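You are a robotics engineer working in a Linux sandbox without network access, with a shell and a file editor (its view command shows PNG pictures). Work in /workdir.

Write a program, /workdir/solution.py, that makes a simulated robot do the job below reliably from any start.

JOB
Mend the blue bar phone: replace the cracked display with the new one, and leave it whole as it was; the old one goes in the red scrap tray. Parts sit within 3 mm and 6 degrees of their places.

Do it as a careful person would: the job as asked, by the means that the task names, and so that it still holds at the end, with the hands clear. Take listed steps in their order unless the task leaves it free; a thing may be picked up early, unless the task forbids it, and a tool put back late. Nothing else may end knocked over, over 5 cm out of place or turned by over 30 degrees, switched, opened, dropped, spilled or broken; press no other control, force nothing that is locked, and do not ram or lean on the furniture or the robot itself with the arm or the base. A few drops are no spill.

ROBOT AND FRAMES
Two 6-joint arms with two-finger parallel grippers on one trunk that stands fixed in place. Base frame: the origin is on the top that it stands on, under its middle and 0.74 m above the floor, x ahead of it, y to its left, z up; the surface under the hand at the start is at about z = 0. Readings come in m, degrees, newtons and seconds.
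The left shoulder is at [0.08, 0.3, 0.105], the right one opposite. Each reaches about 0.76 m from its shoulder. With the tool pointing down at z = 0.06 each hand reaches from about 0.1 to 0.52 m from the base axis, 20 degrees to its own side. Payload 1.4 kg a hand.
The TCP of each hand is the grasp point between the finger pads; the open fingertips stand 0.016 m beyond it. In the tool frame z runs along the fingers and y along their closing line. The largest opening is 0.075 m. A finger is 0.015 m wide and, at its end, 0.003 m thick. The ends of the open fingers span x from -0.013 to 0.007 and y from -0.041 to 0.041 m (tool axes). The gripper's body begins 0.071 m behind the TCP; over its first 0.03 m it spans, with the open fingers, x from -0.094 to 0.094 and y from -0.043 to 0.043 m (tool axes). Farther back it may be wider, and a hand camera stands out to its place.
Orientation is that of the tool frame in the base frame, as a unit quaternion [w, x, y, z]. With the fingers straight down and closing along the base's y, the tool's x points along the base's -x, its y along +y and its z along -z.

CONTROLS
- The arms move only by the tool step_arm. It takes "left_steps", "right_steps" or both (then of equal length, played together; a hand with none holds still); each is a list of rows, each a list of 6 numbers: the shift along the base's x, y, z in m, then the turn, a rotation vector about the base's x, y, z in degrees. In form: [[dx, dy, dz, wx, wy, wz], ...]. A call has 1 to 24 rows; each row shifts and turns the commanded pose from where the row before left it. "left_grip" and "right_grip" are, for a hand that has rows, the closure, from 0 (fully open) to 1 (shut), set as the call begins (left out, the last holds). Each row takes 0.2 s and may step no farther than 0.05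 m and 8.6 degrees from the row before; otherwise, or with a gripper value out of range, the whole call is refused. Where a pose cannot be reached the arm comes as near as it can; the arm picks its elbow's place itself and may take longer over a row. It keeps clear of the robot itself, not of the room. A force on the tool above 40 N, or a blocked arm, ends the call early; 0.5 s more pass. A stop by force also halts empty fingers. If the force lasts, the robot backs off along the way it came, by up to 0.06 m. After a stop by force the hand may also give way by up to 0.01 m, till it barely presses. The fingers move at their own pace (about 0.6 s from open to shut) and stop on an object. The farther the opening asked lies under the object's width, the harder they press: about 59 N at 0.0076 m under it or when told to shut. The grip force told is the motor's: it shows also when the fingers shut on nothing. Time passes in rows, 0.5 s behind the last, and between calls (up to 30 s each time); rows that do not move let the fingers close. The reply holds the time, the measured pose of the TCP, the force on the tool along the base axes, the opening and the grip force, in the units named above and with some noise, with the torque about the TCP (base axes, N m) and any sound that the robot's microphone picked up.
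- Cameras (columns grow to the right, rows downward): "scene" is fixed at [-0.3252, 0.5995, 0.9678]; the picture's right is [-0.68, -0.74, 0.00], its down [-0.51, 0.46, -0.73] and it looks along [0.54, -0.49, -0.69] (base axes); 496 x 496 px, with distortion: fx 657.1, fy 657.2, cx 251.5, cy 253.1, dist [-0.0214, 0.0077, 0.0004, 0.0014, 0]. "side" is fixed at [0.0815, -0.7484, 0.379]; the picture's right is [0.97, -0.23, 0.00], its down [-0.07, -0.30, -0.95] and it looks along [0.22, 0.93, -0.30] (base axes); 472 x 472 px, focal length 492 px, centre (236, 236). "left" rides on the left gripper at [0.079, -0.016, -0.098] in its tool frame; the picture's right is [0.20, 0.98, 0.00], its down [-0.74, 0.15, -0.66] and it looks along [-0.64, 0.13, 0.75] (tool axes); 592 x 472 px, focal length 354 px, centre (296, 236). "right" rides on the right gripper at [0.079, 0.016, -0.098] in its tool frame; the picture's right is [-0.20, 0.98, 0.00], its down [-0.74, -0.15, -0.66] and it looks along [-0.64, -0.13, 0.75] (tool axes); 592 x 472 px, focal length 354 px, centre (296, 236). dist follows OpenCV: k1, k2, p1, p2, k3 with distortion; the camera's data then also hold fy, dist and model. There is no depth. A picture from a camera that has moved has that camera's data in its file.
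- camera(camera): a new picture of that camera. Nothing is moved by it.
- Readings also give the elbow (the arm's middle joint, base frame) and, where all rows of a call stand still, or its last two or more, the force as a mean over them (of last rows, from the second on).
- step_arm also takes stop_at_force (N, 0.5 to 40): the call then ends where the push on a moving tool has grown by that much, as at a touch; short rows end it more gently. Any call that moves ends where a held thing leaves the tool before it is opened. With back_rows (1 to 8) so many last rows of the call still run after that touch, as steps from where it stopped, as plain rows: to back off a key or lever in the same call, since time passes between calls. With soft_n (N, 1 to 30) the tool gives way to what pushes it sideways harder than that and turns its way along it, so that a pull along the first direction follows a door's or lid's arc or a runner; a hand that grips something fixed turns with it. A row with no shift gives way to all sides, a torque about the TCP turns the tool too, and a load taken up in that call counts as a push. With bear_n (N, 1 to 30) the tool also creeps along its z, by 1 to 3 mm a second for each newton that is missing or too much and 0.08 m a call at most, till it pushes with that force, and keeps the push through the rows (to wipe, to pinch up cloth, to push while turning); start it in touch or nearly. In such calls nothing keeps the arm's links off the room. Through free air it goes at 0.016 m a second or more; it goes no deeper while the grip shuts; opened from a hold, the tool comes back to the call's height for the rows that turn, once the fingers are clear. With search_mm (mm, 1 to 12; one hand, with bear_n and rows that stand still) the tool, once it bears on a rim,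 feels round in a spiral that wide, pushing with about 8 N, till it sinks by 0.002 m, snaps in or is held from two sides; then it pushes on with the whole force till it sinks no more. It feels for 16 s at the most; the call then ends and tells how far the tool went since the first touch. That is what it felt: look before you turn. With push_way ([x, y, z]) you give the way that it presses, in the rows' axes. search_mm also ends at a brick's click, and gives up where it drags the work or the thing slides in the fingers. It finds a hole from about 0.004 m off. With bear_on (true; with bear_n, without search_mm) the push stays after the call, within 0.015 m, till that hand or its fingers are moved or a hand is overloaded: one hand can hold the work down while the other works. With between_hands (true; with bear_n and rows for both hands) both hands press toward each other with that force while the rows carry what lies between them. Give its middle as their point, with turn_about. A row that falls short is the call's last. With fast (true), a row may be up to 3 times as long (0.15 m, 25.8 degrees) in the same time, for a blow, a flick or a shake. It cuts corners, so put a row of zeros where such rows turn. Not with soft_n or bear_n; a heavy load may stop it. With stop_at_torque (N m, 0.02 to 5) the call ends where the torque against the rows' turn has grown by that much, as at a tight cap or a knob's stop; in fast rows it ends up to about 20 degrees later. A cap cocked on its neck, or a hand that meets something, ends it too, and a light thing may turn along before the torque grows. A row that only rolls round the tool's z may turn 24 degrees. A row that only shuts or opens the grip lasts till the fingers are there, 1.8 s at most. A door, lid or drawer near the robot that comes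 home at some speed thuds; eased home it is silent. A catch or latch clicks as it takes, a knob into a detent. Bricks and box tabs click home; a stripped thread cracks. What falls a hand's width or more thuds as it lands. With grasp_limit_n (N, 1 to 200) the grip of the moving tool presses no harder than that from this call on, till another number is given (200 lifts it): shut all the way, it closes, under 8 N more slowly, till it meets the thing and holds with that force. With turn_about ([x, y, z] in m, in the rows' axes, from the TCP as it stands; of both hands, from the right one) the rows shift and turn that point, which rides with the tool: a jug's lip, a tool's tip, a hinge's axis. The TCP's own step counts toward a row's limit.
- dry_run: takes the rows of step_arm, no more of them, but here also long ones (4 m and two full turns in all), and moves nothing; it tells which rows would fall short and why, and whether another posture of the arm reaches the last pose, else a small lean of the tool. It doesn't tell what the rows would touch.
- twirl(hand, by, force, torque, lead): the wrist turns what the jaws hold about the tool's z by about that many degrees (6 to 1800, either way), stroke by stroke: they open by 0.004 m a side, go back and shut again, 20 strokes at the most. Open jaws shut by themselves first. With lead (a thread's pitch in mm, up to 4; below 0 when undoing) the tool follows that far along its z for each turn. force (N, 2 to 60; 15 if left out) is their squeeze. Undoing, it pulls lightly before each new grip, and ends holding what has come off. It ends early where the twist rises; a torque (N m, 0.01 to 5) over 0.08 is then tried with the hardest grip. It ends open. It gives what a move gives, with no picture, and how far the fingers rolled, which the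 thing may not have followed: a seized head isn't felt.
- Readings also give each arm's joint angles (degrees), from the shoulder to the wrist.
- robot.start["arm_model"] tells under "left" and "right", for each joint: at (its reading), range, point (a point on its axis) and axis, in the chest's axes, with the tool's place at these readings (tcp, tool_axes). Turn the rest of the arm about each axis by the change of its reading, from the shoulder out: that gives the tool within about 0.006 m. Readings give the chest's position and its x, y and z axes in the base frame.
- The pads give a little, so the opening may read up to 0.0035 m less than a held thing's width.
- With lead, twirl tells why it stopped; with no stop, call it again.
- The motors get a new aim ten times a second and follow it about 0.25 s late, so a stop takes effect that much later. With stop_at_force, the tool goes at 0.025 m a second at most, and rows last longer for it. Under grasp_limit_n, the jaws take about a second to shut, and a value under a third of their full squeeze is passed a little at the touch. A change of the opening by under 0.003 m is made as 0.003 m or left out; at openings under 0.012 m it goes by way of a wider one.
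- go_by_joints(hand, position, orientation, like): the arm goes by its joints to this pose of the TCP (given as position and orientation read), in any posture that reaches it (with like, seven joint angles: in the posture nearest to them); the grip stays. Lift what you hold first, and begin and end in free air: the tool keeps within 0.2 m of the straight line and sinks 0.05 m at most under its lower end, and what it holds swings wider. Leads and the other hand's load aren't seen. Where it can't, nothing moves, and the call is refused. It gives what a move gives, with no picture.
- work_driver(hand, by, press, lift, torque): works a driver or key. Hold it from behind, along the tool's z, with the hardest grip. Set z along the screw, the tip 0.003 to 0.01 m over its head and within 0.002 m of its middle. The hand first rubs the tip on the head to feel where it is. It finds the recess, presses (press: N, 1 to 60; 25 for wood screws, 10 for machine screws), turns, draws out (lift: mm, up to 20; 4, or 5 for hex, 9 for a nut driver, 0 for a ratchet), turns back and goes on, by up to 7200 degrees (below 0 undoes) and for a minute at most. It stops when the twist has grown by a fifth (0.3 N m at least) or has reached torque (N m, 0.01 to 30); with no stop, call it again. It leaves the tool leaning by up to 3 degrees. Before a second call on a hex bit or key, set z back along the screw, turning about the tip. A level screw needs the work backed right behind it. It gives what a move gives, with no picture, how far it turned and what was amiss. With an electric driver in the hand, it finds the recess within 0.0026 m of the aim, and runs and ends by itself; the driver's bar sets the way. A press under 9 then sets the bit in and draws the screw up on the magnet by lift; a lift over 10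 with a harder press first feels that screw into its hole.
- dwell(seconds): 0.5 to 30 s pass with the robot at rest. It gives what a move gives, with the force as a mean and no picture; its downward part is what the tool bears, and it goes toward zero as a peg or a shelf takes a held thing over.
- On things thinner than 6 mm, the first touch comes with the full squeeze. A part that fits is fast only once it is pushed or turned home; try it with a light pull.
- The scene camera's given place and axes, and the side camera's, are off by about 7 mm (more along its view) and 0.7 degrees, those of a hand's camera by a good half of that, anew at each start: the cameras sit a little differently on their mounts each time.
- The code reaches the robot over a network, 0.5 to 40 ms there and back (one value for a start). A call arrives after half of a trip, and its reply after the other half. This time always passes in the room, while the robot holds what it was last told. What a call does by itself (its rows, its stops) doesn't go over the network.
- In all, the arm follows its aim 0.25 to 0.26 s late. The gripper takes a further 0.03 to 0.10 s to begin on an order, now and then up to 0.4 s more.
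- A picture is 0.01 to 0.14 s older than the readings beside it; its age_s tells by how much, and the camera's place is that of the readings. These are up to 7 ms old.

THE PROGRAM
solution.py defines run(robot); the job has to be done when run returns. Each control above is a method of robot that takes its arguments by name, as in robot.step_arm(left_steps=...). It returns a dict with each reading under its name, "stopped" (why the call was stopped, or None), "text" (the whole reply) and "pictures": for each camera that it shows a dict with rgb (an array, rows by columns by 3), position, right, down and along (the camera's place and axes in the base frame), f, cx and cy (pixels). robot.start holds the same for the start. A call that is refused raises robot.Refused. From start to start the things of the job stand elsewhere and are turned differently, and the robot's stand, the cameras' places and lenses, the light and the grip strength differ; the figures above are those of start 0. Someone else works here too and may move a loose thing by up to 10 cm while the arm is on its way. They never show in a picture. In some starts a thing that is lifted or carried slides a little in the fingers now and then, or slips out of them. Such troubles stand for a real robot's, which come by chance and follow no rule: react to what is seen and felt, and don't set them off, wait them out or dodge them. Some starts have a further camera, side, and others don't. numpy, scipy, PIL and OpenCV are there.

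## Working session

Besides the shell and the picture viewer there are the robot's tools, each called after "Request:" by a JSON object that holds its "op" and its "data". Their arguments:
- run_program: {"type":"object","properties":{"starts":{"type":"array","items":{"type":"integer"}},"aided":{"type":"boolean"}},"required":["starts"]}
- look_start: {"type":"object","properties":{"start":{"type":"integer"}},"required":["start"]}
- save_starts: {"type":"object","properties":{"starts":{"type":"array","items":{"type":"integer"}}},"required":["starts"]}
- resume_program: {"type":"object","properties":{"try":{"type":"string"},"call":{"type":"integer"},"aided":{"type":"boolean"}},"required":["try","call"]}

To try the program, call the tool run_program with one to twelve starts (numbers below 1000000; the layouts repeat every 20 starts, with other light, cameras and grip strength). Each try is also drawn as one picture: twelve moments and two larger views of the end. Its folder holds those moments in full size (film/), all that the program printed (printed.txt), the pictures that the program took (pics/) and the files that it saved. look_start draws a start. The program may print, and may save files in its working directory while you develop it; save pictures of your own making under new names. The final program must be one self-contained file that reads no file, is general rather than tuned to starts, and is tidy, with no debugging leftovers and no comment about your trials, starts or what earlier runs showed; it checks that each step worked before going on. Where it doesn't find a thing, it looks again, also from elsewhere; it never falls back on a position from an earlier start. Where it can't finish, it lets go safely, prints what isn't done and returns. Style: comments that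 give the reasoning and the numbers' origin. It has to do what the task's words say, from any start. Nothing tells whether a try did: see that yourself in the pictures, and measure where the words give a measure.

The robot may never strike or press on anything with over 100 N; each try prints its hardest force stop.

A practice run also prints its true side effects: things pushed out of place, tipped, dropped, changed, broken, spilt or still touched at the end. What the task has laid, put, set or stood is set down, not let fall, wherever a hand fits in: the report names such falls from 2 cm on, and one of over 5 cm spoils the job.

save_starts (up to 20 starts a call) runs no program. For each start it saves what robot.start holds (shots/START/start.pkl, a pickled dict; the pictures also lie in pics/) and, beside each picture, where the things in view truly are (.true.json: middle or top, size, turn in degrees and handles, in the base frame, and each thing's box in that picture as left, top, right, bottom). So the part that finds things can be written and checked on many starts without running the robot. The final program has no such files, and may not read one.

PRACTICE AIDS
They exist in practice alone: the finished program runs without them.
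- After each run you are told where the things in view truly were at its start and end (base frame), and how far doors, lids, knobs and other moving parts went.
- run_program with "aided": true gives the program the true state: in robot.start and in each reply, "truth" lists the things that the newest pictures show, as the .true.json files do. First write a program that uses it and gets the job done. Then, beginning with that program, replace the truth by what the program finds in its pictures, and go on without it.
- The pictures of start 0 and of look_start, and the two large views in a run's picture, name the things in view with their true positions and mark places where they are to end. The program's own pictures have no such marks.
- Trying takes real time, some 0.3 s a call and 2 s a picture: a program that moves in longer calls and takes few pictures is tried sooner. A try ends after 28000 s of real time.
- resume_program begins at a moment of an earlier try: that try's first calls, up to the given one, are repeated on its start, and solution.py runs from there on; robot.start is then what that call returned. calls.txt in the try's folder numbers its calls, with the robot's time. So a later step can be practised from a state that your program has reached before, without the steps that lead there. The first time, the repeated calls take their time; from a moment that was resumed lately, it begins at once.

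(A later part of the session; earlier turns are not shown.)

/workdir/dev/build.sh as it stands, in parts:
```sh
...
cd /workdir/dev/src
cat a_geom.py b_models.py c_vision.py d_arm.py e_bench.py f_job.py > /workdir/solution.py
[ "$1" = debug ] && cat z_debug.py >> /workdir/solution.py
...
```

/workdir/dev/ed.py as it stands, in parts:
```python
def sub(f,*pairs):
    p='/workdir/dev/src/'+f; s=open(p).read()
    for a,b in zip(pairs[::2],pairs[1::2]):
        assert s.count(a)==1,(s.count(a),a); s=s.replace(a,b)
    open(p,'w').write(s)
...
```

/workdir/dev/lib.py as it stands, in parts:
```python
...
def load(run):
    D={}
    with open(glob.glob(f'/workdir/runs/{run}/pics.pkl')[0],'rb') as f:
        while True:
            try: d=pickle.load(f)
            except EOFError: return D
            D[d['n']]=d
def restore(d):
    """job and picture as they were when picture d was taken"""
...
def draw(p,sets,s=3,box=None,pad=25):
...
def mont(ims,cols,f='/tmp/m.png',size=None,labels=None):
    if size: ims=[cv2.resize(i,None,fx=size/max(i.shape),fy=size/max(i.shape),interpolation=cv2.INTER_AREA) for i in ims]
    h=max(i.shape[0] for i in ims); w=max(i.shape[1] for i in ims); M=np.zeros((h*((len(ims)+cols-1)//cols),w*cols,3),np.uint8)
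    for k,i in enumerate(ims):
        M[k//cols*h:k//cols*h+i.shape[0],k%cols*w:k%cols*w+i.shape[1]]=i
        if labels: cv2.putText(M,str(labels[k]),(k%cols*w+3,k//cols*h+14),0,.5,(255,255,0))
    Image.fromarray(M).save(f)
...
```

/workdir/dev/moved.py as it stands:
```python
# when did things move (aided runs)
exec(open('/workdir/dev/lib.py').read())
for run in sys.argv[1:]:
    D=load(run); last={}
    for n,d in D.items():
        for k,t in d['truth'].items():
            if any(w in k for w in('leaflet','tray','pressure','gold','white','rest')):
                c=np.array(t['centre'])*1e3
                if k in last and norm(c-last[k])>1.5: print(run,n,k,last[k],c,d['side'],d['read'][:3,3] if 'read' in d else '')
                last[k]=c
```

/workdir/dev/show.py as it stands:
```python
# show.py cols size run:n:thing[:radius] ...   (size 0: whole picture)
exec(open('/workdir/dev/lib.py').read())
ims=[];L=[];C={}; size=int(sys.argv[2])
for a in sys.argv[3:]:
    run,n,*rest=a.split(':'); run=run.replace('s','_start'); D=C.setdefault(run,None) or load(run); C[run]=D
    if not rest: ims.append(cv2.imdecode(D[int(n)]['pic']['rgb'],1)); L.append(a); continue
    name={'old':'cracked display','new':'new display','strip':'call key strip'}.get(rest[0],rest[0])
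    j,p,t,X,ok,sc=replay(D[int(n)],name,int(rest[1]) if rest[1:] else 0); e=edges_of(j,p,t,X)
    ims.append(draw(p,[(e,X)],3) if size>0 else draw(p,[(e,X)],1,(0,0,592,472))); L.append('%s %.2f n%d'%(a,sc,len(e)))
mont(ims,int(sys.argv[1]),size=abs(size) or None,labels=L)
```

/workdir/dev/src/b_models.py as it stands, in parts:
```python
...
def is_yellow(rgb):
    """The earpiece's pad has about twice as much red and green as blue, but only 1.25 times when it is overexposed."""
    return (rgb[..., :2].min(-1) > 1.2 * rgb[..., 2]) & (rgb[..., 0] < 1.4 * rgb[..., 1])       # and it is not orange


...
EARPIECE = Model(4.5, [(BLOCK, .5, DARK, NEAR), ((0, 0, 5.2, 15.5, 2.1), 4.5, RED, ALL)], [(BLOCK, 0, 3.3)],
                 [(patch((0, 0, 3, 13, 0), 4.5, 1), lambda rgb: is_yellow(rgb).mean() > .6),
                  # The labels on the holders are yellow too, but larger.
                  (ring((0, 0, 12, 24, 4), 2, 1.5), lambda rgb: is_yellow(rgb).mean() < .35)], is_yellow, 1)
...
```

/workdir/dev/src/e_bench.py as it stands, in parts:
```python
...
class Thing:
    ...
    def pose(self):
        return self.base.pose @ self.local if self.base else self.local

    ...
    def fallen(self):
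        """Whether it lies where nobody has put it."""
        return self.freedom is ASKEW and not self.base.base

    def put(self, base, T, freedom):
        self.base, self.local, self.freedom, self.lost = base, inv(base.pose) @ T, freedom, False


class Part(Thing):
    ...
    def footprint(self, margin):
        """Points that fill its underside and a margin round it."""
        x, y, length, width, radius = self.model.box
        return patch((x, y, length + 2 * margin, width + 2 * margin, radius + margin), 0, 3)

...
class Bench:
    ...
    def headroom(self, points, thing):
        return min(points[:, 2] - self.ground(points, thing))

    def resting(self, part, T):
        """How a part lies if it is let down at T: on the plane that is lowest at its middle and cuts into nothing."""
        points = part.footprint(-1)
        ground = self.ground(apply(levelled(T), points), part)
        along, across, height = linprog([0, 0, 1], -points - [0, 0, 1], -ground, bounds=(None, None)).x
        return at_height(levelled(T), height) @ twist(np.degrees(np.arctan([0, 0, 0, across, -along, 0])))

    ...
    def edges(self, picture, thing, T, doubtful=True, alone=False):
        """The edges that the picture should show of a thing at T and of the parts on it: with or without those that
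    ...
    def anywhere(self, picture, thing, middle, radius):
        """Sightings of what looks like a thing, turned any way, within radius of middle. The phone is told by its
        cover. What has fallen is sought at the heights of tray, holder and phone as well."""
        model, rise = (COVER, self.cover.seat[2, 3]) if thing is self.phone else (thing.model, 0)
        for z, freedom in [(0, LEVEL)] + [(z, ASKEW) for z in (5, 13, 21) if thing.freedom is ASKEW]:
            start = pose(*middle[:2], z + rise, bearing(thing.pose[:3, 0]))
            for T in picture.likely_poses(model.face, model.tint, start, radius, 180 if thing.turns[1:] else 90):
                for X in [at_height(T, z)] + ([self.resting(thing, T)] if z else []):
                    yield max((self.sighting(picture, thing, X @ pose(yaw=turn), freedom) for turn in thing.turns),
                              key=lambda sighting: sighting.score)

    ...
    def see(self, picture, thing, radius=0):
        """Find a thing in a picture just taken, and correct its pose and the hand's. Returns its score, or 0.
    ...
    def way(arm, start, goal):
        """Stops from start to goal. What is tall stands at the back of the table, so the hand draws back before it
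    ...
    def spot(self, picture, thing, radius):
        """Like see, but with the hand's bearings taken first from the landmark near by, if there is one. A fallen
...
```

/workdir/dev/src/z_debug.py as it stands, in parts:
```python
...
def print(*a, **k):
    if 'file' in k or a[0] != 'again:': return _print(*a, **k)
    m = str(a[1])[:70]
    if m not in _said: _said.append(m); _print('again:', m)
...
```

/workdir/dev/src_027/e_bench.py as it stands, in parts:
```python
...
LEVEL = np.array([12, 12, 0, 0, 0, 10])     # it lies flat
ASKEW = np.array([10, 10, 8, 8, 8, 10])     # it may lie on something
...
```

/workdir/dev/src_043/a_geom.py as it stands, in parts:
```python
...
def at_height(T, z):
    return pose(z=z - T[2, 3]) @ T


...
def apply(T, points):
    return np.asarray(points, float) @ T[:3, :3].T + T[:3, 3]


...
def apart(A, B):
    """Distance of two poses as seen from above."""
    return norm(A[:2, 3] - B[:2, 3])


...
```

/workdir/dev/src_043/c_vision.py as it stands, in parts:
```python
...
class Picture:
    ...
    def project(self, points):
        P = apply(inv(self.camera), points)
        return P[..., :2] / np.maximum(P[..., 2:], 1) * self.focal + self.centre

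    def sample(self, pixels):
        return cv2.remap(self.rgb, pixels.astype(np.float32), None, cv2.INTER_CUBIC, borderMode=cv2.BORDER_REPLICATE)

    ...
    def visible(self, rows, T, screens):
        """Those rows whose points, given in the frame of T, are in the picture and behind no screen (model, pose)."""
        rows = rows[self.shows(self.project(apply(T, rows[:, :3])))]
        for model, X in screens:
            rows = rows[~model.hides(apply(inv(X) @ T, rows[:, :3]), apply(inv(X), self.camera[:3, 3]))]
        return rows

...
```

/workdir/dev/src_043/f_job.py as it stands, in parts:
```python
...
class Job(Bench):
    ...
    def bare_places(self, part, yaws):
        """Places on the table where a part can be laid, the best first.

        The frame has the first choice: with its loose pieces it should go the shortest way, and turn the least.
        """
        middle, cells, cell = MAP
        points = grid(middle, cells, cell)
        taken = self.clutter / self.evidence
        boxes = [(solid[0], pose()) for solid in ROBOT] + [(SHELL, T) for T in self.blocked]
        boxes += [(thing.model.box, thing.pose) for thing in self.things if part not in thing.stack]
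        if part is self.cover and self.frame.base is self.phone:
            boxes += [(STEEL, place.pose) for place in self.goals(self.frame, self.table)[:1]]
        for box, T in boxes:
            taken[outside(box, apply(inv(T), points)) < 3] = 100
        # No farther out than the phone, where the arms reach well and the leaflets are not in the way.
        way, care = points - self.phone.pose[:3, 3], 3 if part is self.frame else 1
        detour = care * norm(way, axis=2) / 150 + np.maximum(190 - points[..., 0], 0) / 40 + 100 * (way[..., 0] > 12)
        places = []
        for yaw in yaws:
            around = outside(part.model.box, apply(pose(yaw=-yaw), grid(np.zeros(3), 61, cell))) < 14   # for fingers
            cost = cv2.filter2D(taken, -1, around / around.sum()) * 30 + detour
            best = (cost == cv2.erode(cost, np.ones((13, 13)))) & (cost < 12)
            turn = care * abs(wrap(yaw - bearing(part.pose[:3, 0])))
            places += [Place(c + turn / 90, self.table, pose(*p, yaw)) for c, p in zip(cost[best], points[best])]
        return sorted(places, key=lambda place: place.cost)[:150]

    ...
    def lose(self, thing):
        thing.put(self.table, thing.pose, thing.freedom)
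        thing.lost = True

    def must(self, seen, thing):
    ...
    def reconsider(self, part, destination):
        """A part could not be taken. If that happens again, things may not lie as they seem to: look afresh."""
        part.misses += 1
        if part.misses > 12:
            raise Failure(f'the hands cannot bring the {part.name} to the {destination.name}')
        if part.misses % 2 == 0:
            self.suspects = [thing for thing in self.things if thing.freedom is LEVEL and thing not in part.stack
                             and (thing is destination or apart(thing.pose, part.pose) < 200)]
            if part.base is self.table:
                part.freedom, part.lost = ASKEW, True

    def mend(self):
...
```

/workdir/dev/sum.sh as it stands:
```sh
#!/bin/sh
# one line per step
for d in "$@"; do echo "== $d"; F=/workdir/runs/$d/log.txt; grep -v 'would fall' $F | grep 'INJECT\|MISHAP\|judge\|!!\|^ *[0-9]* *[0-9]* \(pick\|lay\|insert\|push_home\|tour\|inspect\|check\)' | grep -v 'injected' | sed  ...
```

```bash
cd /workdir/dev; python moved.py 044_start{62,64,76,78,66,79}; ./sum.sh 044_start76 044_start78 044_start79 | cut -c1-125
```

```text
044_start62 39 bar phone leaflet [561.  95. 133.] [572.  99. 133.] right [ 463.2 -167.4   39.2]
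044_start62 40 bar phone leaflet [572.  99. 133.] [576. 100. 133.] right [ 463.8 -166.8   27.4]
044_start64 20 bar phone leaflet [442. 130. 133.] [444. 131. 133.] right [ 305.9 -129.4   56.7]
044_start64 21 bar phone leaflet [444. 131. 133.] [446. 135. 133.] right [ 307.2 -126.9   35.4]
044_start64 33 bar phone leaflet [446. 135. 133.] [448. 137. 133.] right [ 334.3 -125.2   42.2]
044_start64 34 bar phone leaflet [448. 137. 133.] [450. 140. 133.] right [ 329.5 -126.    32.3]
044_start76 24 red scrap tray [192. 153.  10.] [192. 157.  10.] left [175.7  94.5  71.1]
044_start78 29 bar phone leaflet [411. -85. 133.] [416. -88. 133.] right [ 197.7 -225.2   27.4]
== 044_start76
93 pick right frame (-8 0 18.3 y0 t0.0)
109 !! None ['heard: pop']
111 lay right frame table (217 -130 0.0 y-1 t0.0)
129 pick left cracked display (0 0 19.0 y-90 t0.0)
152 lay left cracked display tray (193 166 4.0 y39 t0.0)
153 !! stopped in row 11 (left hand): the held thing left the tool; the commanded pose is now the measured one []
153 MISHAP the left arm: stopped in row 11 (left hand): the held thing left the tool; the commanded pose is now the measure
153 inspect cracked display (214 88 0.0 y21 t0.2) 140.0 3.0
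162 pick left cracked display (0 0 19.0 y-90 t0.0)
169 MISHAP the cracked display is not where it was
169 inspect cracked display (212 60 0.0 y14 t0.0) 140.0 3.0
189 pick left cracked display (0 -0 19.0 y-180 t0.0)
193 MISHAP the cracked display is not where it was
193 inspect cracked display (222 55 0.0 y14 t0.0) 140.0 3.0
205 tour
242 inspect cracked display (212 58 0.0 y15 t0.0) 45.0 2.0
253 inspect cracked display (115 -130 0.0 y156 t0.0) 45.0 2.0
264 pick left cracked display (-0 -3 19.6 y90 t10.0)
267 MISHAP the cracked display is not where it was
267 inspect cracked display (103 -132 0.0 y163 t0.0) 140.0 3.0
279 tour
317 inspect cracked display (212 58 0.0 y15 t0.0) 45.0 2.0
328 inspect cracked display (176 -109 0.0 y89 t0.0) 45.0 2.0
335 inspect cracked display (185 -423 0.0 y88 t0.0) 45.0 2.0
348 tour
385 inspect cracked display (212 56 0.0 y16 t0.0) 45.0 2.0
633 inspect cover (187 70 0.0 y-1 t0.0) 130.0 2.0
636 inspect frame (216 -131 0.0 y-1 t0.0) 130.0 2.0
642 inspect tray (193 166 0.0 y-21 t0.0) 130.0 2.0
649 inspect cracked display (213 69 0.0 y99 t0.0) 140.0 3.0
654 pick left cracked display (-0 0 19.0 y0 t0.0)
677 lay left cracked display tray (197 166 4.0 y-49 t0.0)
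692 pick right new display (-0 0 19.0 y0 t0.0)
715 insert right new display
735 check new display
740 judge new display phone [0.0 0.0 0.0] tilt 0 z016
742 pick right frame (-8 0 18.3 y0 t0.0)
761 insert right frame
783 !! None ['heard: snap']
788 judge frame phone [0.0 0.0 0.0] tilt 0 z016
790 pick left cover (-0 0 20.5 y0 t0.0)
809 insert left cover
832 !! None ['heard: snap']
837 judge cover phone [0.0 0.0 0.0] tilt 0 z016
== 044_start78
86 pick right frame (-5 0 18.9 y0 t10.0)
106 !! None ['heard: pop']
108 lay right frame table (205 -229 0.0 y-2 t0.0)
135 pick left cracked display (-0 0 19.0 y0 t0.0)
155 lay left cracked display tray (142 177 4.0 y3 t0.0)
172 pick left new display (-0 0 19.0 y0 t0.0)
189 insert left new display
191 !! stopped in row 11 (left hand): the held thing left the tool; the commanded pose is now the measured one []
191 MISHAP the left arm: stopped in row 11 (left hand): the held thing left the tool; the commanded pose is now the measure
191 inspect new display (215 -78 0.0 y-62 t0.4) 140.0 3.0
200 pick right new display (-0 -0 19.0 y90 t0.0)
245 insert right new display
263 check new display
267 judge new display phone [0.0 0.0 0.0] tilt 0 z016
269 pick right frame (-5 0 18.9 y0 t10.0)
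286 insert right frame
307 !! None ['heard: snap']
312 judge frame phone [0.0 0.0 0.0] tilt 0 z016
314 pick right cover (-0 0 20.5 y0 t0.0)
317 MISHAP the cover has moved
319 pick right cover (-0 0 20.5 y0 t0.0)
338 insert right cover
358 !! None ['heard: snap']
363 judge cover phone [0.0 0.0 0.0] tilt 0 z016
== 044_start79
88 pick right frame (-8 0 18.3 y0 t0.0)
102 !! None ['heard: pop']
104 lay right frame table (262 -184 0.0 y-3 t0.0)
121 pick left cracked display (0 3 19.6 y-90 t10.0)
140 lay left cracked display tray (293 222 4.0 y83 t0.0)
158 pick left new display (-0 0 19.0 y0 t0.0)
175 insert left new display
177 !! stopped in row 20 (left hand): the held thing left the tool; the commanded pose is now the measured one []
177 MISHAP the left arm: stopped in row 20 (left hand): the held thing left the tool; the commanded pose is now the measure
177 inspect new display (228 -85 0.0 y-9 t0.1) 140.0 3.0
183 pick right new display (-0 -0 19.0 y90 t0.0)
201 insert right new display
204 !! stopped in row 2 (right hand): the held thing left the tool; the commanded pose is now the measured one []
204 MISHAP the right arm: stopped in row 2 (right hand): the held thing left the tool; the commanded pose is now the measur
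204 inspect new display (280 -86 0.0 y-2 t0.2) 140.0 3.0
210 pick right new display (-0 -0 19.0 y90 t0.0)
225 insert right new display
245 check keypad
249 judge keypad frame [1.0 -1.0 0.0] tilt 0 z006
249 check strip
252 judge strip frame [0.0 0.0 0.0] tilt 0 z006
252 check earpiece
255 judge earpiece frame [-0.1 0.0 0.0] tilt 0 z006
255 check new display
258 judge new display phone [0.0 1.0 0.0] tilt 0 z016
260 pick right frame (-8 0 18.3 y0 t0.0)
276 insert right frame
297 !! None ['heard: snap']
302 judge frame phone [0.0 0.0 0.0] tilt 0 z016
304 pick right cover (-0 0 20.5 y0 t0.0)
326 insert right cover
348 !! None ['heard: snap']
353 judge cover phone [0.0 0.0 0.0] tilt 0 z016
```

```bash
cd /workdir/dev; awk '$1>=153 && $1<=656' /workdir/runs/044_start76/log.txt | grep 'see cracked\|plan' | cut -c1-160 | sed 's/derr \[[^]]*\]//' | head -50; python show.py 3 0 044s76:34 044s76:35 044s76:36 044s76:37 044s76:38 044s76:39
```

```text
 160   292    #35 see cracked ok 0.97/0.51/4 (206 60 12.5 y15 t2.3)  true(210 58 12 y16 t0)
 160   292    #35 see cracked ok 0.97/0.00/1 (205 60 12.8 y15 t2.3)  true(210 58 12 y16 t0)
 162   292    plan left grasp(0 0 19.0 y-90 t0.0) -> tray (193 166 4.0 y9 t0.0) spare 7
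 169   314    #36 see cracked ok 0.93/0.76/137 (212 60 0.0 y14 t0.0)  true(210 58 12 y16 t0)
 169   314    #36 see cracked NO 0.63/0.55/25 (212 60 0.0 y14 t0.0)  true(210 58 12 y16 t0)
 176   338    #37 see cracked NO 0.65/0.60/41 (212 60 0.0 y14 t0.0)  true(210 58 12 y16 t0)
 184   360    #38 see cracked NO 0.59/0.48/41 (212 60 0.0 y14 t0.0)  true(210 58 12 y16 t0)
 187   366    #39 see cracked ok 0.65/0.46/41 (222 55 0.0 y14 t0.0)  true(210 58 12 y16 t0)
 189   366    plan left grasp(0 -0 19.0 y-180 t0.0) -> tray (193 166 4.0 y159 t0.0) spare 7
 193   377    #40 see cracked NO 0.51/0.51/41 (222 55 0.0 y14 t0.0)  true(210 58 12 y16 t0)
 198   386    #41 see cracked NO 0.56/0.47/41 (222 55 0.0 y14 t0.0)  true(210 58 12 y16 t0)
 201   393    #42 see cracked NO 0.60/0.56/41 (222 55 0.0 y14 t0.0)  true(210 58 12 y16 t0)
 205   401    #43 see cracked NO 0.52/0.48/41 (222 55 0.0 y14 t0.0)  true(210 58 12 y16 t0)
 246   483    #59 see cracked NO 0.59/0.53/41 (212 58 0.0 y15 t0.0)  true(210 58 12 y16 t0)
 253   502    #60 see cracked NO 0.59/0.54/41 (212 58 0.0 y15 t0.0)  true(210 58 12 y16 t0)
 256   508    #61 see cracked NO 0.56/0.37/41 (115 -130 0.0 y156 t0.0)  true(210 58 12 y16 t0)
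 259   514    #62 see cracked ok 0.71/0.59/41 (103 -132 0.0 y163 t0.0)  true(210 58 12 y16 t0)
 264   514    plan left grasp(-0 -3 19.6 y90 t10.0) -> tray (193 166 4.0 y-171 t0.0) spare 7
 267   521    #63 see cracked NO 0.49/0.47/41 (103 -132 0.0 y163 t0.0)  true(210 58 12 y16 t0)
 271   528    #64 see cracked NO 0.41/0.39/41 (103 -132 0.0 y163 t0.0)  true(210 58 12 y16 t0)
 275   537    #65 see cracked NO 0.54/0.44/41 (103 -132 0.0 y163 t0.0)  true(210 58 12 y16 t0)
 279   548    #66 see cracked NO 0.59/0.57/41 (103 -132 0.0 y163 t0.0)  true(210 58 12 y16 t0)
 321   632    #82 see cracked NO 0.65/0.56/41 (212 58 0.0 y15 t0.0)  true(210 58 12 y16 t0)
 328   652    #83 see cracked NO 0.59/0.53/41 (212 58 0.0 y15 t0.0)  true(210 58 12 y16 t0)
 331   658    #84 see cracked NO 0.46/0.44/41 (176 -109 0.0 y89 t0.0)  true(210 58 12 y16 t0)
 335   665    #85 see cracked NO 0.44/0.44/41 (176 -109 0.0 y89 t0.0)  true(210 58 12 y16 t0)
 342   688    #86 see cracked NO 0.48/0.47/41 (185 -423 0.0 y88 t0.0)  true(210 58 12 y16 t0)
 348   708    #87 see cracked NO 0.60/0.58/41 (185 -423 0.0 y88 t0.0)  true(210 58 12 y16 t0)
 389   793    #103 see cracked ok 0.66/0.65/41 (213 69 0.0 y99 t0.0)  true(210 58 12 y16 t0)
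 427   793    plan NONE 7
 471   793    plan NONE 3
 511   793    plan NONE 0
 549   793    plan NONE 7
 593   793    plan NONE 3
 633   793    plan NONE 0
 652   859    #107 see cracked ok 0.96/0.73/33 (219 60 7.3 y15 t1.6)  true(210 58 12 y16 t0)
 652   859    #107 see cracked ok 0.96/0.68/4 (220 59 9.1 y14 t1.8)  true(210 58 12 y16 t0)
 654   859    plan left grasp(-0 0 19.0 y0 t0.0) -> tray (197 166 4.0 y-19 t0.0) spare 7
```

View /tmp/m.png

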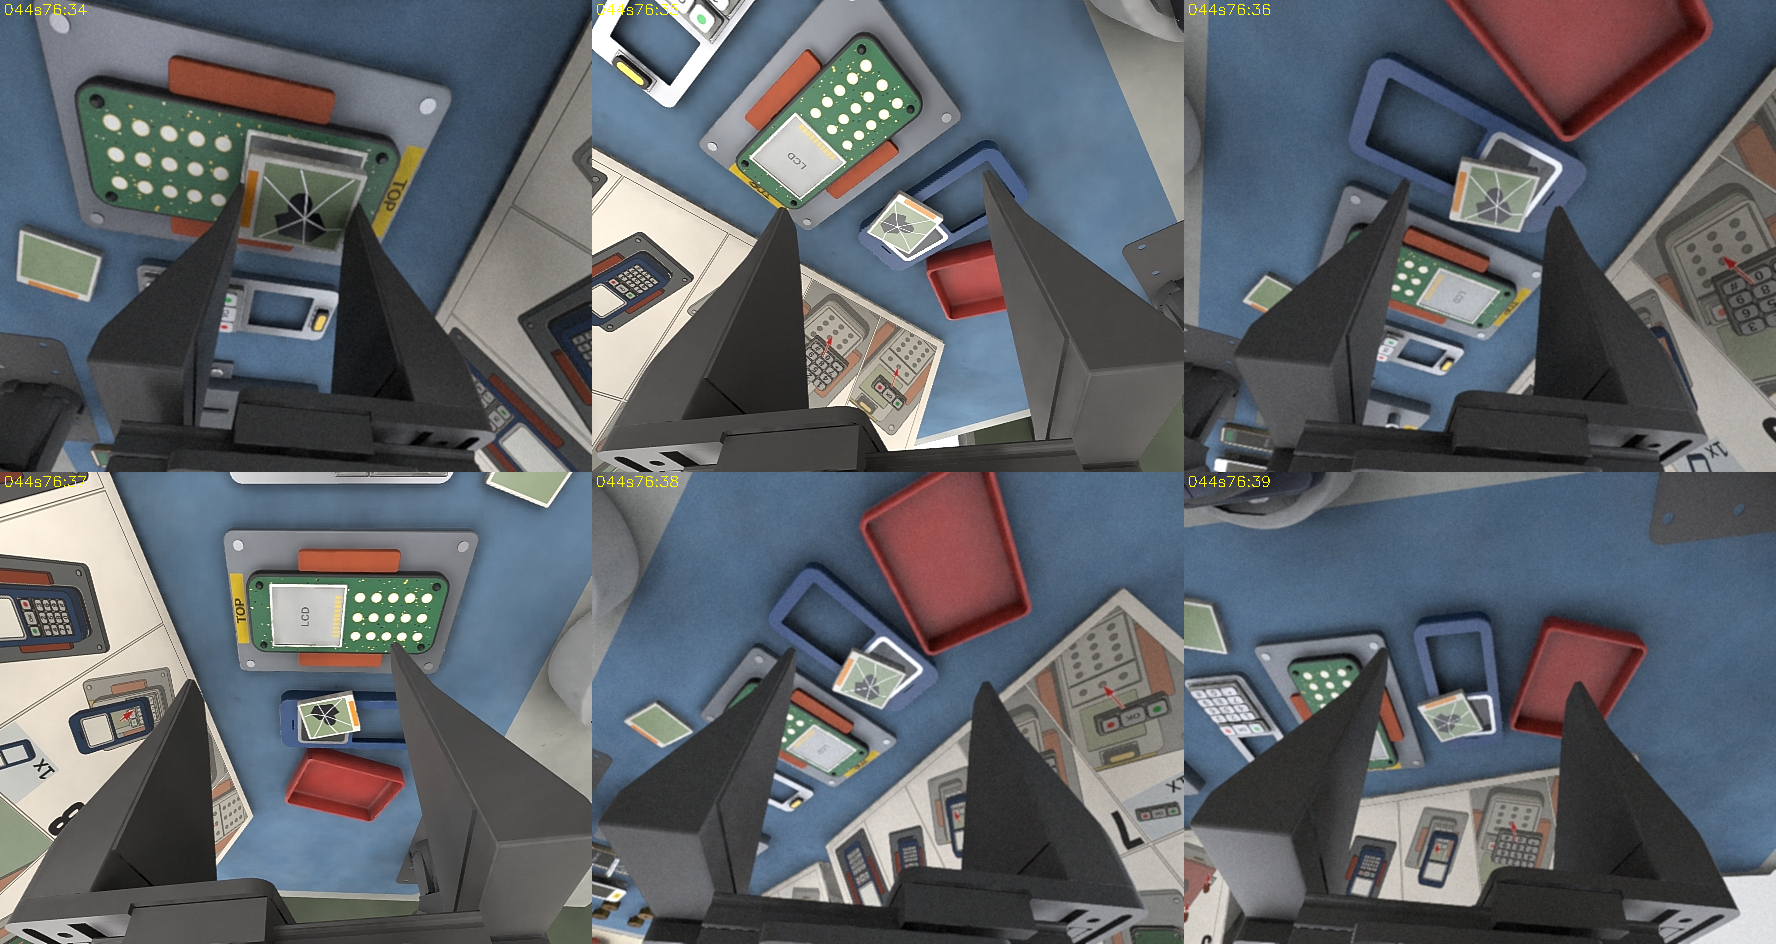

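```bash
cd /workdir/dev; cat t41.py; python - <<'E'
exec(open('/workdir/dev/ed.py').read())
sub('e_bench.py','''                for X in [at_height(T, z)] + ([self.resting(thing, T)] if z else []):
''','''                guesses = [at_height(T, z)] + ([self.resting(thing, T)] if z else [])
                if thing.freedom is ASKEW and self.headroom(apply(guesses[0], thing.footprint(-1)), thing) < -4:
                    guesses = guesses[1:]                   # it cannot lie inside another thing
                for X in guesses:
''','''                if known and thing not in (landmark, self.phone) and apart(thing.pose, landmark.pose) < 90 \\
                        and self.see(picture, landmark):
''','''                near = apart(thing.pose, landmark.pose) < 90 + 40 * thing.fallen
                if known and near and thing not in (landmark, self.phone) and self.see(picture, landmark):
''')
sub('f_job.py','''        thing.put(self.table, thing.pose, thing.freedom)
        thing.lost = True
''','''        """It is not where it was thought to be; a part may even lie on something."""
        thing.put(self.table, thing.pose, ASKEW if thing in self.parts else LEVEL)
        thing.lost = True
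''','''            if part.base is self.table:
                part.freedom, part.lost = ASKEW, True
''','''            if part.base is self.table:
                self.lose(part)
''','''        detour = care * norm(way, axis=2) / 150 + np.maximum(190 - points[..., 0], 0) / 40 + 100 * (way[..., 0] > 12)
''','''        detour = care * norm(way, axis=2) / 150 + np.maximum(norm(way, axis=2) - 200, 0) / 30
        detour += np.maximum(190 - points[..., 0], 0) / 40 + 100 * (way[..., 0] > 12)
''')
E
cat > t50.py <<'E'
exec(open('/workdir/dev/lib.py').read())
D=load('044_start76')
for n in (35,36,37,38,39,40,41):
    j,p,B=restore(D[n]); t=j.old; t.freedom=ASKEW; s=j.spot(p,t,130); print(n,round(s,2),t.pose[:3,3],t.freedom is ASKEW)
E
python t50.py
```

```text
# first looks at fallen things, replayed: t41.py srcdir tag [all]
import sys
src=open('/workdir/dev/lib.py').read().replace('dev/src/','dev/%s/'%sys.argv[1]); exec(src)
from multiprocessing import Pool
N={'phone': 'rear housing', 'tray': 'red scrap tray', 'cover': 'blue front cover', 'frame': 'steel inner frame', 'keypad': 'number keypad'}
out=[o for o in pickle.load(open('/tmp/fallen.pkl','rb')) if o[3]]
def one(o):
    run,n,name,lost,d=o
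    j,p,B=restore(d); t=B[name]; tr=d['truth'].get(N.get(name,name)); ph=d['truth'].get('rear housing')
    if not tr or not ph or not d['side'] in('left','right'): return None
    P=pose(*np.multiply(ph['centre'][:2],1e3),0,ph['yaw']+90); c=apply(j.phone.pose@inv(P),np.multiply(tr['centre'],1e3))
    uv=p.project(c[None]); inview=bool(p.shows(uv)[0])
    if apart(pose(*c),t.pose)>140 or not inview and hash((run,n))%4: return None
    F=[]; sg=j.sighting; j.sighting=lambda *a:(F.append((a[1],sg(*a))),F[-1][1])[1]
    t0=time.time(); ok=j.spot(p,t,140); sc=max(f.score for a,f in F[-40:] if a is t)
    e=apply(t.pose,[0,0,t.model.top/2])-c
    return run,n,name,inview,ok,sc,e,np.degrees(np.arccos(t.pose[2,2])),tr['tilt'],wrap(bearing(t.pose[:3,0])-bearing(j.phone.pose[:3,0])-tr['yaw']+ph['yaw']),time.time()-t0
with Pool(2) as P: R=[r for r in P.map(one,out,1) if r]
pickle.dump(R,open('/tmp/f_%s.pkl'%sys.argv[2],'wb'))
for r in R:
    bad=r[4] and (norm(r[6][:2])>18 or abs(r[7]-r[8])>6 or abs(r[9])>12) or r[3] and not r[4]
    if bad or r[8]>3 and r[3]: print('BAD' if bad else 'ok ',r[0],r[1],r[2][:7],'view',r[3],r[4],'%.2f'%r[5],r[6],'tilt %.0f/%.0f yaw %.0f  %.1fs'%r[7:])
print(len(R))
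35 0.97 [212.4  57.5  14.1] True
36 0.93 [212.6  58.7  13.8] True
37 0.97 [213.   57.   13.9] True
38 0.82 [211.7  58.5  14.1] True
39 0.77 [209.3  59.1  16.7] True
40 0.95 [213.8  59.   14. ] True
41 0.73 [211.   59.7  15.5] True
```

```bash
cd /workdir/dev; ls /tmp/f_*.pkl; time python t41.py src n1 > /tmp/n1.txt; python t41.py src_043 o1 > /tmp/o1.txt; grep -c BAD /tmp/n1.txt /tmp/o1.txt; grep BAD /tmp/n1.txt; echo; grep BAD /tmp/o1.txt
```

```text
/tmp/f_new.pkl
/tmp/f_old.pkl
/tmp/n1.txt:34
/tmp/o1.txt:33
BAD 026_start19 219 earpiec view True 0 0.80 [-4.4 -5.7  8.9] tilt nan/0 yaw 3  0.7s
BAD 026_start22 46 earpiec view False 0.7777777777777778 0.78 [  69.  -139.1   10.3] tilt 0/92 yaw 101  0.7s
BAD 026_start22 47 earpiec view True 0 0.54 [ 125.2 -135.4    4.9] tilt 0/92 yaw 101  2.2s
BAD 026_start22 48 earpiec view True 0 0.50 [ 58.4 -45.9  -5.2] tilt 0/92 yaw 166  1.3s
BAD 026_start22 49 earpiec view True 0 0.39 [ -6.7  -0.9 -11.8] tilt 0/92 yaw -8  0.6s
BAD 026_start22 50 earpiec view True 0 0.00 [ -6.7  -0.9 -11.8] tilt 0/92 yaw -8  0.1s
BAD 026_start22 51 earpiec view True 0 0.00 [ -6.7  -0.9 -11.8] tilt 0/92 yaw -8  0.2s
BAD 026_start22 55 earpiec view True 0 0.64 [ -6.7  -0.9 -11.8] tilt 0/92 yaw -8  0.6s
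BAD 026_start22 56 earpiec view True 0 0.38 [ -6.7  -0.9 -11.8] tilt 0/92 yaw -8  0.7s
BAD 026_start22 57 earpiec view True 0 0.36 [ -6.7  -0.9 -11.8] tilt 0/92 yaw -8  0.6s
BAD 026_start22 58 earpiec view True 0 0.39 [ -6.7  -0.9 -11.8] tilt 0/92 yaw -8  0.2s
BAD 026_start22 62 earpiec view True 0 0.14 [ -6.7  -0.9 -11.8] tilt 0/92 yaw -8  0.1s
BAD 026_start22 63 earpiec view True 0 0.40 [ -6.7  -0.9 -11.8] tilt 0/92 yaw -8  0.4s
BAD 026_start22 64 earpiec view True 0 0.49 [ -6.7  -0.9 -11.8] tilt 0/92 yaw -8  0.7s
BAD 026_start22 65 earpiec view True 0 0.39 [ -6.7  -0.9 -11.8] tilt 0/92 yaw -8  0.6s
BAD 039_start45 30 frame view True 0.9716981132075472 0.97 [-15.4 -40.8  14.2] tilt 12/18 yaw -3  3.4s
BAD 040_start47 57 call ke view True 0 0.61 [-1.4 -1.4 -0.3] tilt 0/0 yaw 0  1.5s
BAD 040_start47 64 cracked view True 0.6932773109243697 0.69 [ -3.1 -17.8   8.3] tilt 3/0 yaw 3  4.6s
BAD 040_start47 66 cracked view True 0 0.52 [  2.    4.  -13.4] tilt 0/0 yaw 2  3.2s
BAD 040_start47 77 call ke view True 0 0.59 [-47.5  -5.9  11. ] tilt 18/0 yaw 9  0.6s
BAD 040_start47 78 call ke view True 0 0.59 [-47.5  -5.9  11. ] tilt 18/0 yaw 9  1.7s
BAD 040_start47 79 call ke view True 0 0.62 [-47.5  -5.9  11. ] tilt 18/0 yaw 9  1.5s
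BAD 040_start47 84 call ke view True 0 0.65 [  -6.1 -119.9    9.8] tilt 0/0 yaw 1  2.7s
BAD 040_start47 86 cracked view True 0 0.53 [  2.    4.  -13.4] tilt 0/0 yaw 2  3.0s
BAD 040_start47 86 call ke view True 0.7252747252747253 0.73 [ -18.2 -125.7    9.8] tilt 0/0 yaw -1  2.9s
BAD 040_start47 89 call ke view True 0 0.42 [-47.5  -5.9  11. ] tilt 18/0 yaw 9  0.7s
BAD 040_start47 90 call ke view True 0 0.41 [-47.5  -5.9  11. ] tilt 18/0 yaw 9  1.1s
BAD 040_start47 93 call ke view True 0 0.63 [-47.5  -5.9  11. ] tilt 18/0 yaw 9  2.3s
BAD 040_start47 165 cracked view True 0 0.38 [  2.    4.  -13.4] tilt 0/0 yaw 2  1.9s
BAD 040_start49 61 new dis view False 0.7899159663865546 0.79 [ 58.8 -31.5   2.5] tilt 3/5 yaw 9  3.6s
BAD 040_start50 23 cover view True 0 0.39 [-15.5  -1.6 -22.8] tilt 0/0 yaw 2  2.2s
BAD 040_start50 67 new dis view True 0.9122807017543859 0.91 [ 52.4 -81.7  19.3] tilt 4/0 yaw 1  2.0s
BAD 041_start51 35 cracked view True 0.8823529411764706 0.88 [-19.4 -12.2  -0.8] tilt 18/20 yaw 4  2.1s
BAD 041_start54 36 cracked view True 0.907563025210084 0.91 [-16.7   7.1  -0.7] tilt 12/14 yaw -1  2.2s

BAD 026_start22 47 earpiec view True 0 0.64 [ 58.4 -45.9  -5.2] tilt 0/92 yaw 166  1.1s
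BAD 026_start22 48 earpiec view True 0 0.65 [ 58.4 -45.9  -5.2] tilt 0/92 yaw 166  1.4s
BAD 026_start22 49 earpiec view True 0 0.43 [ -6.7  -0.9 -11.8] tilt 0/92 yaw -8  0.8s
BAD 026_start22 50 earpiec view True 0 0.59 [ 40.9 -86.7  -3.7] tilt 0/92 yaw 21  2.0s
BAD 026_start22 51 earpiec view True 0.6521739130434783 0.65 [36.1 40.2 -7.3] tilt 0/92 yaw 58  0.6s
BAD 026_start22 55 earpiec view True 0 0.56 [ -6.7  -0.9 -11.8] tilt 0/92 yaw -8  0.7s
BAD 026_start22 56 earpiec view True 0 0.39 [ -6.7  -0.9 -11.8] tilt 0/92 yaw -8  0.7s
BAD 026_start22 57 earpiec view True 0 0.39 [ -6.7  -0.9 -11.8] tilt 0/92 yaw -8  0.7s
BAD 026_start22 58 earpiec view True 0 0.39 [ -6.7  -0.9 -11.8] tilt 0/92 yaw -8  0.2s
BAD 026_start22 62 earpiec view True 0 0.61 [ 51.2 -87.5   0.1] tilt 0/92 yaw 15  1.4s
BAD 026_start22 63 earpiec view True 0 0.40 [ 75.8 -85.   -3.7] tilt 0/92 yaw 17  1.9s
BAD 026_start22 64 earpiec view True 0 0.32 [ 49.8 -83.3  -3.7] tilt 0/92 yaw 15  1.8s
BAD 026_start22 65 earpiec view True 0 0.52 [ -6.7  -0.9 -11.8] tilt 0/92 yaw -8  0.8s
BAD 039_start45 30 frame view True 0.9716981132075472 0.97 [-15.4 -40.8  14.2] tilt 12/18 yaw -3  2.6s
BAD 039_start46 29 frame view True 0.7880434782608695 0.79 [-23.   14.1   2.6] tilt 19/11 yaw -6  2.7s
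BAD 040_start47 57 call ke view True 0 0.56 [-47.5  -5.9  11. ] tilt 18/0 yaw 9  1.8s
BAD 040_start47 64 cracked view True 0.6710526315789473 0.67 [ 20.   14.1 -13.3] tilt 0/0 yaw -5  3.6s
BAD 040_start47 66 cracked view True 0 0.52 [  2.    4.  -13.4] tilt 0/0 yaw 2  2.7s
BAD 040_start47 77 call ke view True 0 0.59 [-47.5  -5.9  11. ] tilt 18/0 yaw 9  1.1s
BAD 040_start47 78 call ke view True 0 0.57 [-47.5  -5.9  11. ] tilt 18/0 yaw 9  1.1s
BAD 040_start47 79 call ke view True 0 0.62 [-47.5  -5.9  11. ] tilt 18/0 yaw 9  1.1s
BAD 040_start47 84 cracked view True 0.6974789915966386 0.70 [ 16.7 -19.3  -5. ] tilt 3/0 yaw -2  3.4s
BAD 040_start47 84 call ke view True 0.6703296703296703 0.67 [  -1.1 -142.3    9.8] tilt 0/0 yaw -5  2.0s
BAD 040_start47 86 cracked view True 0 0.50 [  2.    4.  -13.4] tilt 0/0 yaw 2  2.8s
BAD 040_start47 86 call ke view True 0.7142857142857143 0.71 [  -7.1 -125.8    9.8] tilt 0/0 yaw -0  2.4s
BAD 040_start47 89 call ke view True 0 0.43 [-47.5  -5.9  11. ] tilt 18/0 yaw 9  0.8s
BAD 040_start47 90 call ke view True 0 0.41 [-47.5  -5.9  11. ] tilt 18/0 yaw 9  0.8s
BAD 040_start47 93 call ke view True 0 0.63 [-47.5  -5.9  11. ] tilt 18/0 yaw 9  1.2s
BAD 040_start47 165 cracked view True 0 0.38 [  2.    4.  -13.4] tilt 0/0 yaw 2  1.6s
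BAD 040_start49 61 new dis view False 0.7899159663865546 0.79 [ 58.8 -31.5   2.5] tilt 3/5 yaw 9  3.8s
BAD 040_start50 67 new dis view True 0.9122807017543859 0.91 [ 52.4 -81.7  19.3] tilt 4/0 yaw 1  2.1s
BAD 041_start51 35 cracked view True 0.8823529411764706 0.88 [-19.4 -12.2  -0.8] tilt 18/20 yaw 4  2.6s
BAD 041_start54 36 cracked view True 0.907563025210084 0.91 [-16.7   7.1  -0.7] tilt 12/14 yaw -1  2.5s/workdir/dev/t41.py:17: RuntimeWarning: invalid value encountered in arccos
  return run,n,name,inview,ok,sc,e,np.degrees(np.arccos(t.pose[2,2])),tr['tilt'],wrap(bearing(t.pose[:3,0])-bearing(j.phone.pose[:3,0])-tr['yaw']+ph['yaw']),time.time()-t0

real	1m47.546s
user	3m30.689s
sys	0m0.896s
```

```bash
cd /workdir/dev; python - <<'E'
exec(open('/workdir/dev/ed.py').read())
sub('e_bench.py','''                guesses = [at_height(T, z)] + ([self.resting(thing, T)] if z else [])
                if thing.freedom is ASKEW and self.headroom(apply(guesses[0], thing.footprint(-1)), thing) < -4:
                    guesses = guesses[1:]                   # it cannot lie inside another thing
                for X in guesses:
''','''                T = at_height(T, z)
                if z == 0 and thing.freedom is ASKEW and self.headroom(apply(T, thing.footprint(-1)), thing) < -4:
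                    continue                                # it cannot lie inside another thing
                for X in [T] + ([self.resting(thing, T)] if z else []):
''')
E
python t50.py; cat > t51.py <<'E'
exec(open('/workdir/dev/lib.py').read())
out={(o[0],o[1],o[2]):o for o in pickle.load(open('/tmp/fallen.pkl','rb')) if o[3]}
for k in (('026_start19',219,'earpiece'),('040_start50',23,'cover')):
    j,p,B=restore(out[k][4]); t=B[k[2]]; see=j.see
    j.see=lambda p,t,r=0:(s:=see(p,t,r),print('  ',t.name,s,t.pose[:3,3]))[0]
    print(k,j.spot(p,t,140))
j,p,B=restore(out[('026_start19',219,'earpiece')][4]); mont([p.rgb.astype(np.uint8)],1)
E
python t51.py
```

```text
35 0.97 [212.4  57.5  14.1] True
36 0.93 [212.6  58.7  13.8] True
37 0.97 [213.   57.   13.9] True
38 0.82 [211.7  58.5  14.1] True
39 0.77 [209.3  59.1  16.7] True
40 0.95 [213.8  59.   14. ] True
41 0.73 [211.   59.7  15.5] True
   phone 0.9805699481865285 [255.7 -84.3   0. ]
   earpiece 0.7954545454545454 [209.5 -51.4  21. ]
   phone 0.9856957087126138 [255.7 -84.3   0. ]
   earpiece 0 [211.6 -48.7  16.7]
('026_start19', 219, 'earpiece') 0
   phone 0 [259.2 -80.5   0. ]
   cover 0.9193899782135077 [238.6 -91.1  26.4]
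   phone 0.7962184873949579 [259.2 -80.5   0. ]
   cover 0.9084967320261438 [234.3 -80.5  21.5]
('040_start50', 23, 'cover') 0.9084967320261438
```

```bash
cd /workdir/dev; cat >> t51.py <<'E'
t=B['earpiece']; bo=p.bears_out
def b(m,T,s):
    r=bo(m,T,s)
    if m is EARPIECE: print(r,T[:3,3],[(len(P:=p.visible(pts,T,[*s,(m,T)])),len(P) and round(is_yellow(p.sample(p.project(apply(T,P))[None])[0]).mean(),2)) for pts,_ in m.patches])
    return r
j.spot(p,t,140); p.bears_out=b; print(j.see(p,t)); mont([draw(p,[(j.edges(p,t,t.pose),t.pose)],4,pad=50)],1)
E
python t51.py | tail -12
```

```text
True [211.4 -47.9  16.7] [(39, np.float64(1.0)), (44, np.float64(0.0))]
True [211.4 -47.9  16.7] [(39, np.float64(1.0)), (44, np.float64(0.0))]
True [212.1 -48.6  16.7] [(39, np.float64(1.0)), (44, np.float64(0.0))]
True [212.1 -48.6  16.7] [(39, np.float64(1.0)), (44, np.float64(0.0))]
True [212.1 -48.6  16.7] [(39, np.float64(1.0)), (44, np.float64(0.0))]
True [211.4 -47.9  16.7] [(39, np.float64(1.0)), (44, np.float64(0.0))]
True [212.1 -48.6  16.7] [(39, np.float64(1.0)), (44, np.float64(0.0))]
True [212.1 -48.6  16.7] [(39, np.float64(1.0)), (44, np.float64(0.0))]
True [212.1 -48.6  16.7] [(39, np.float64(1.0)), (44, np.float64(0.0))]
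True [211.4 -47.9  16.7] [(39, np.float64(1.0)), (44, np.float64(0.0))]
True [212.1 -48.6  16.7] [(39, np.float64(1.0)), (44, np.float64(0.0))]
0
```

View /tmp/m.png

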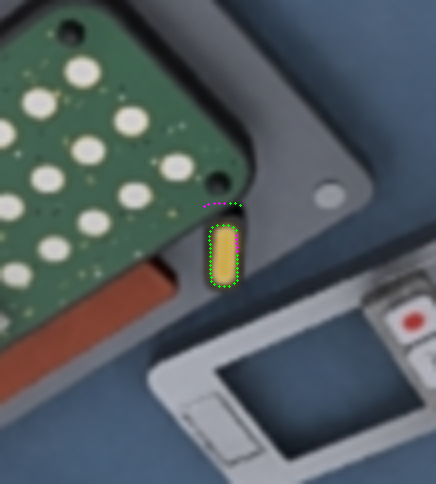

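```bash
cd /workdir/dev; sed -i "s/^_DROP = .*/_DROP = [('cover', 'lay'), ('cracked display', 'lay'), ('frame', 'insert')]/" src/z_debug.py; ./build.sh debug
```

```text
1711 /workdir/solution.py
```

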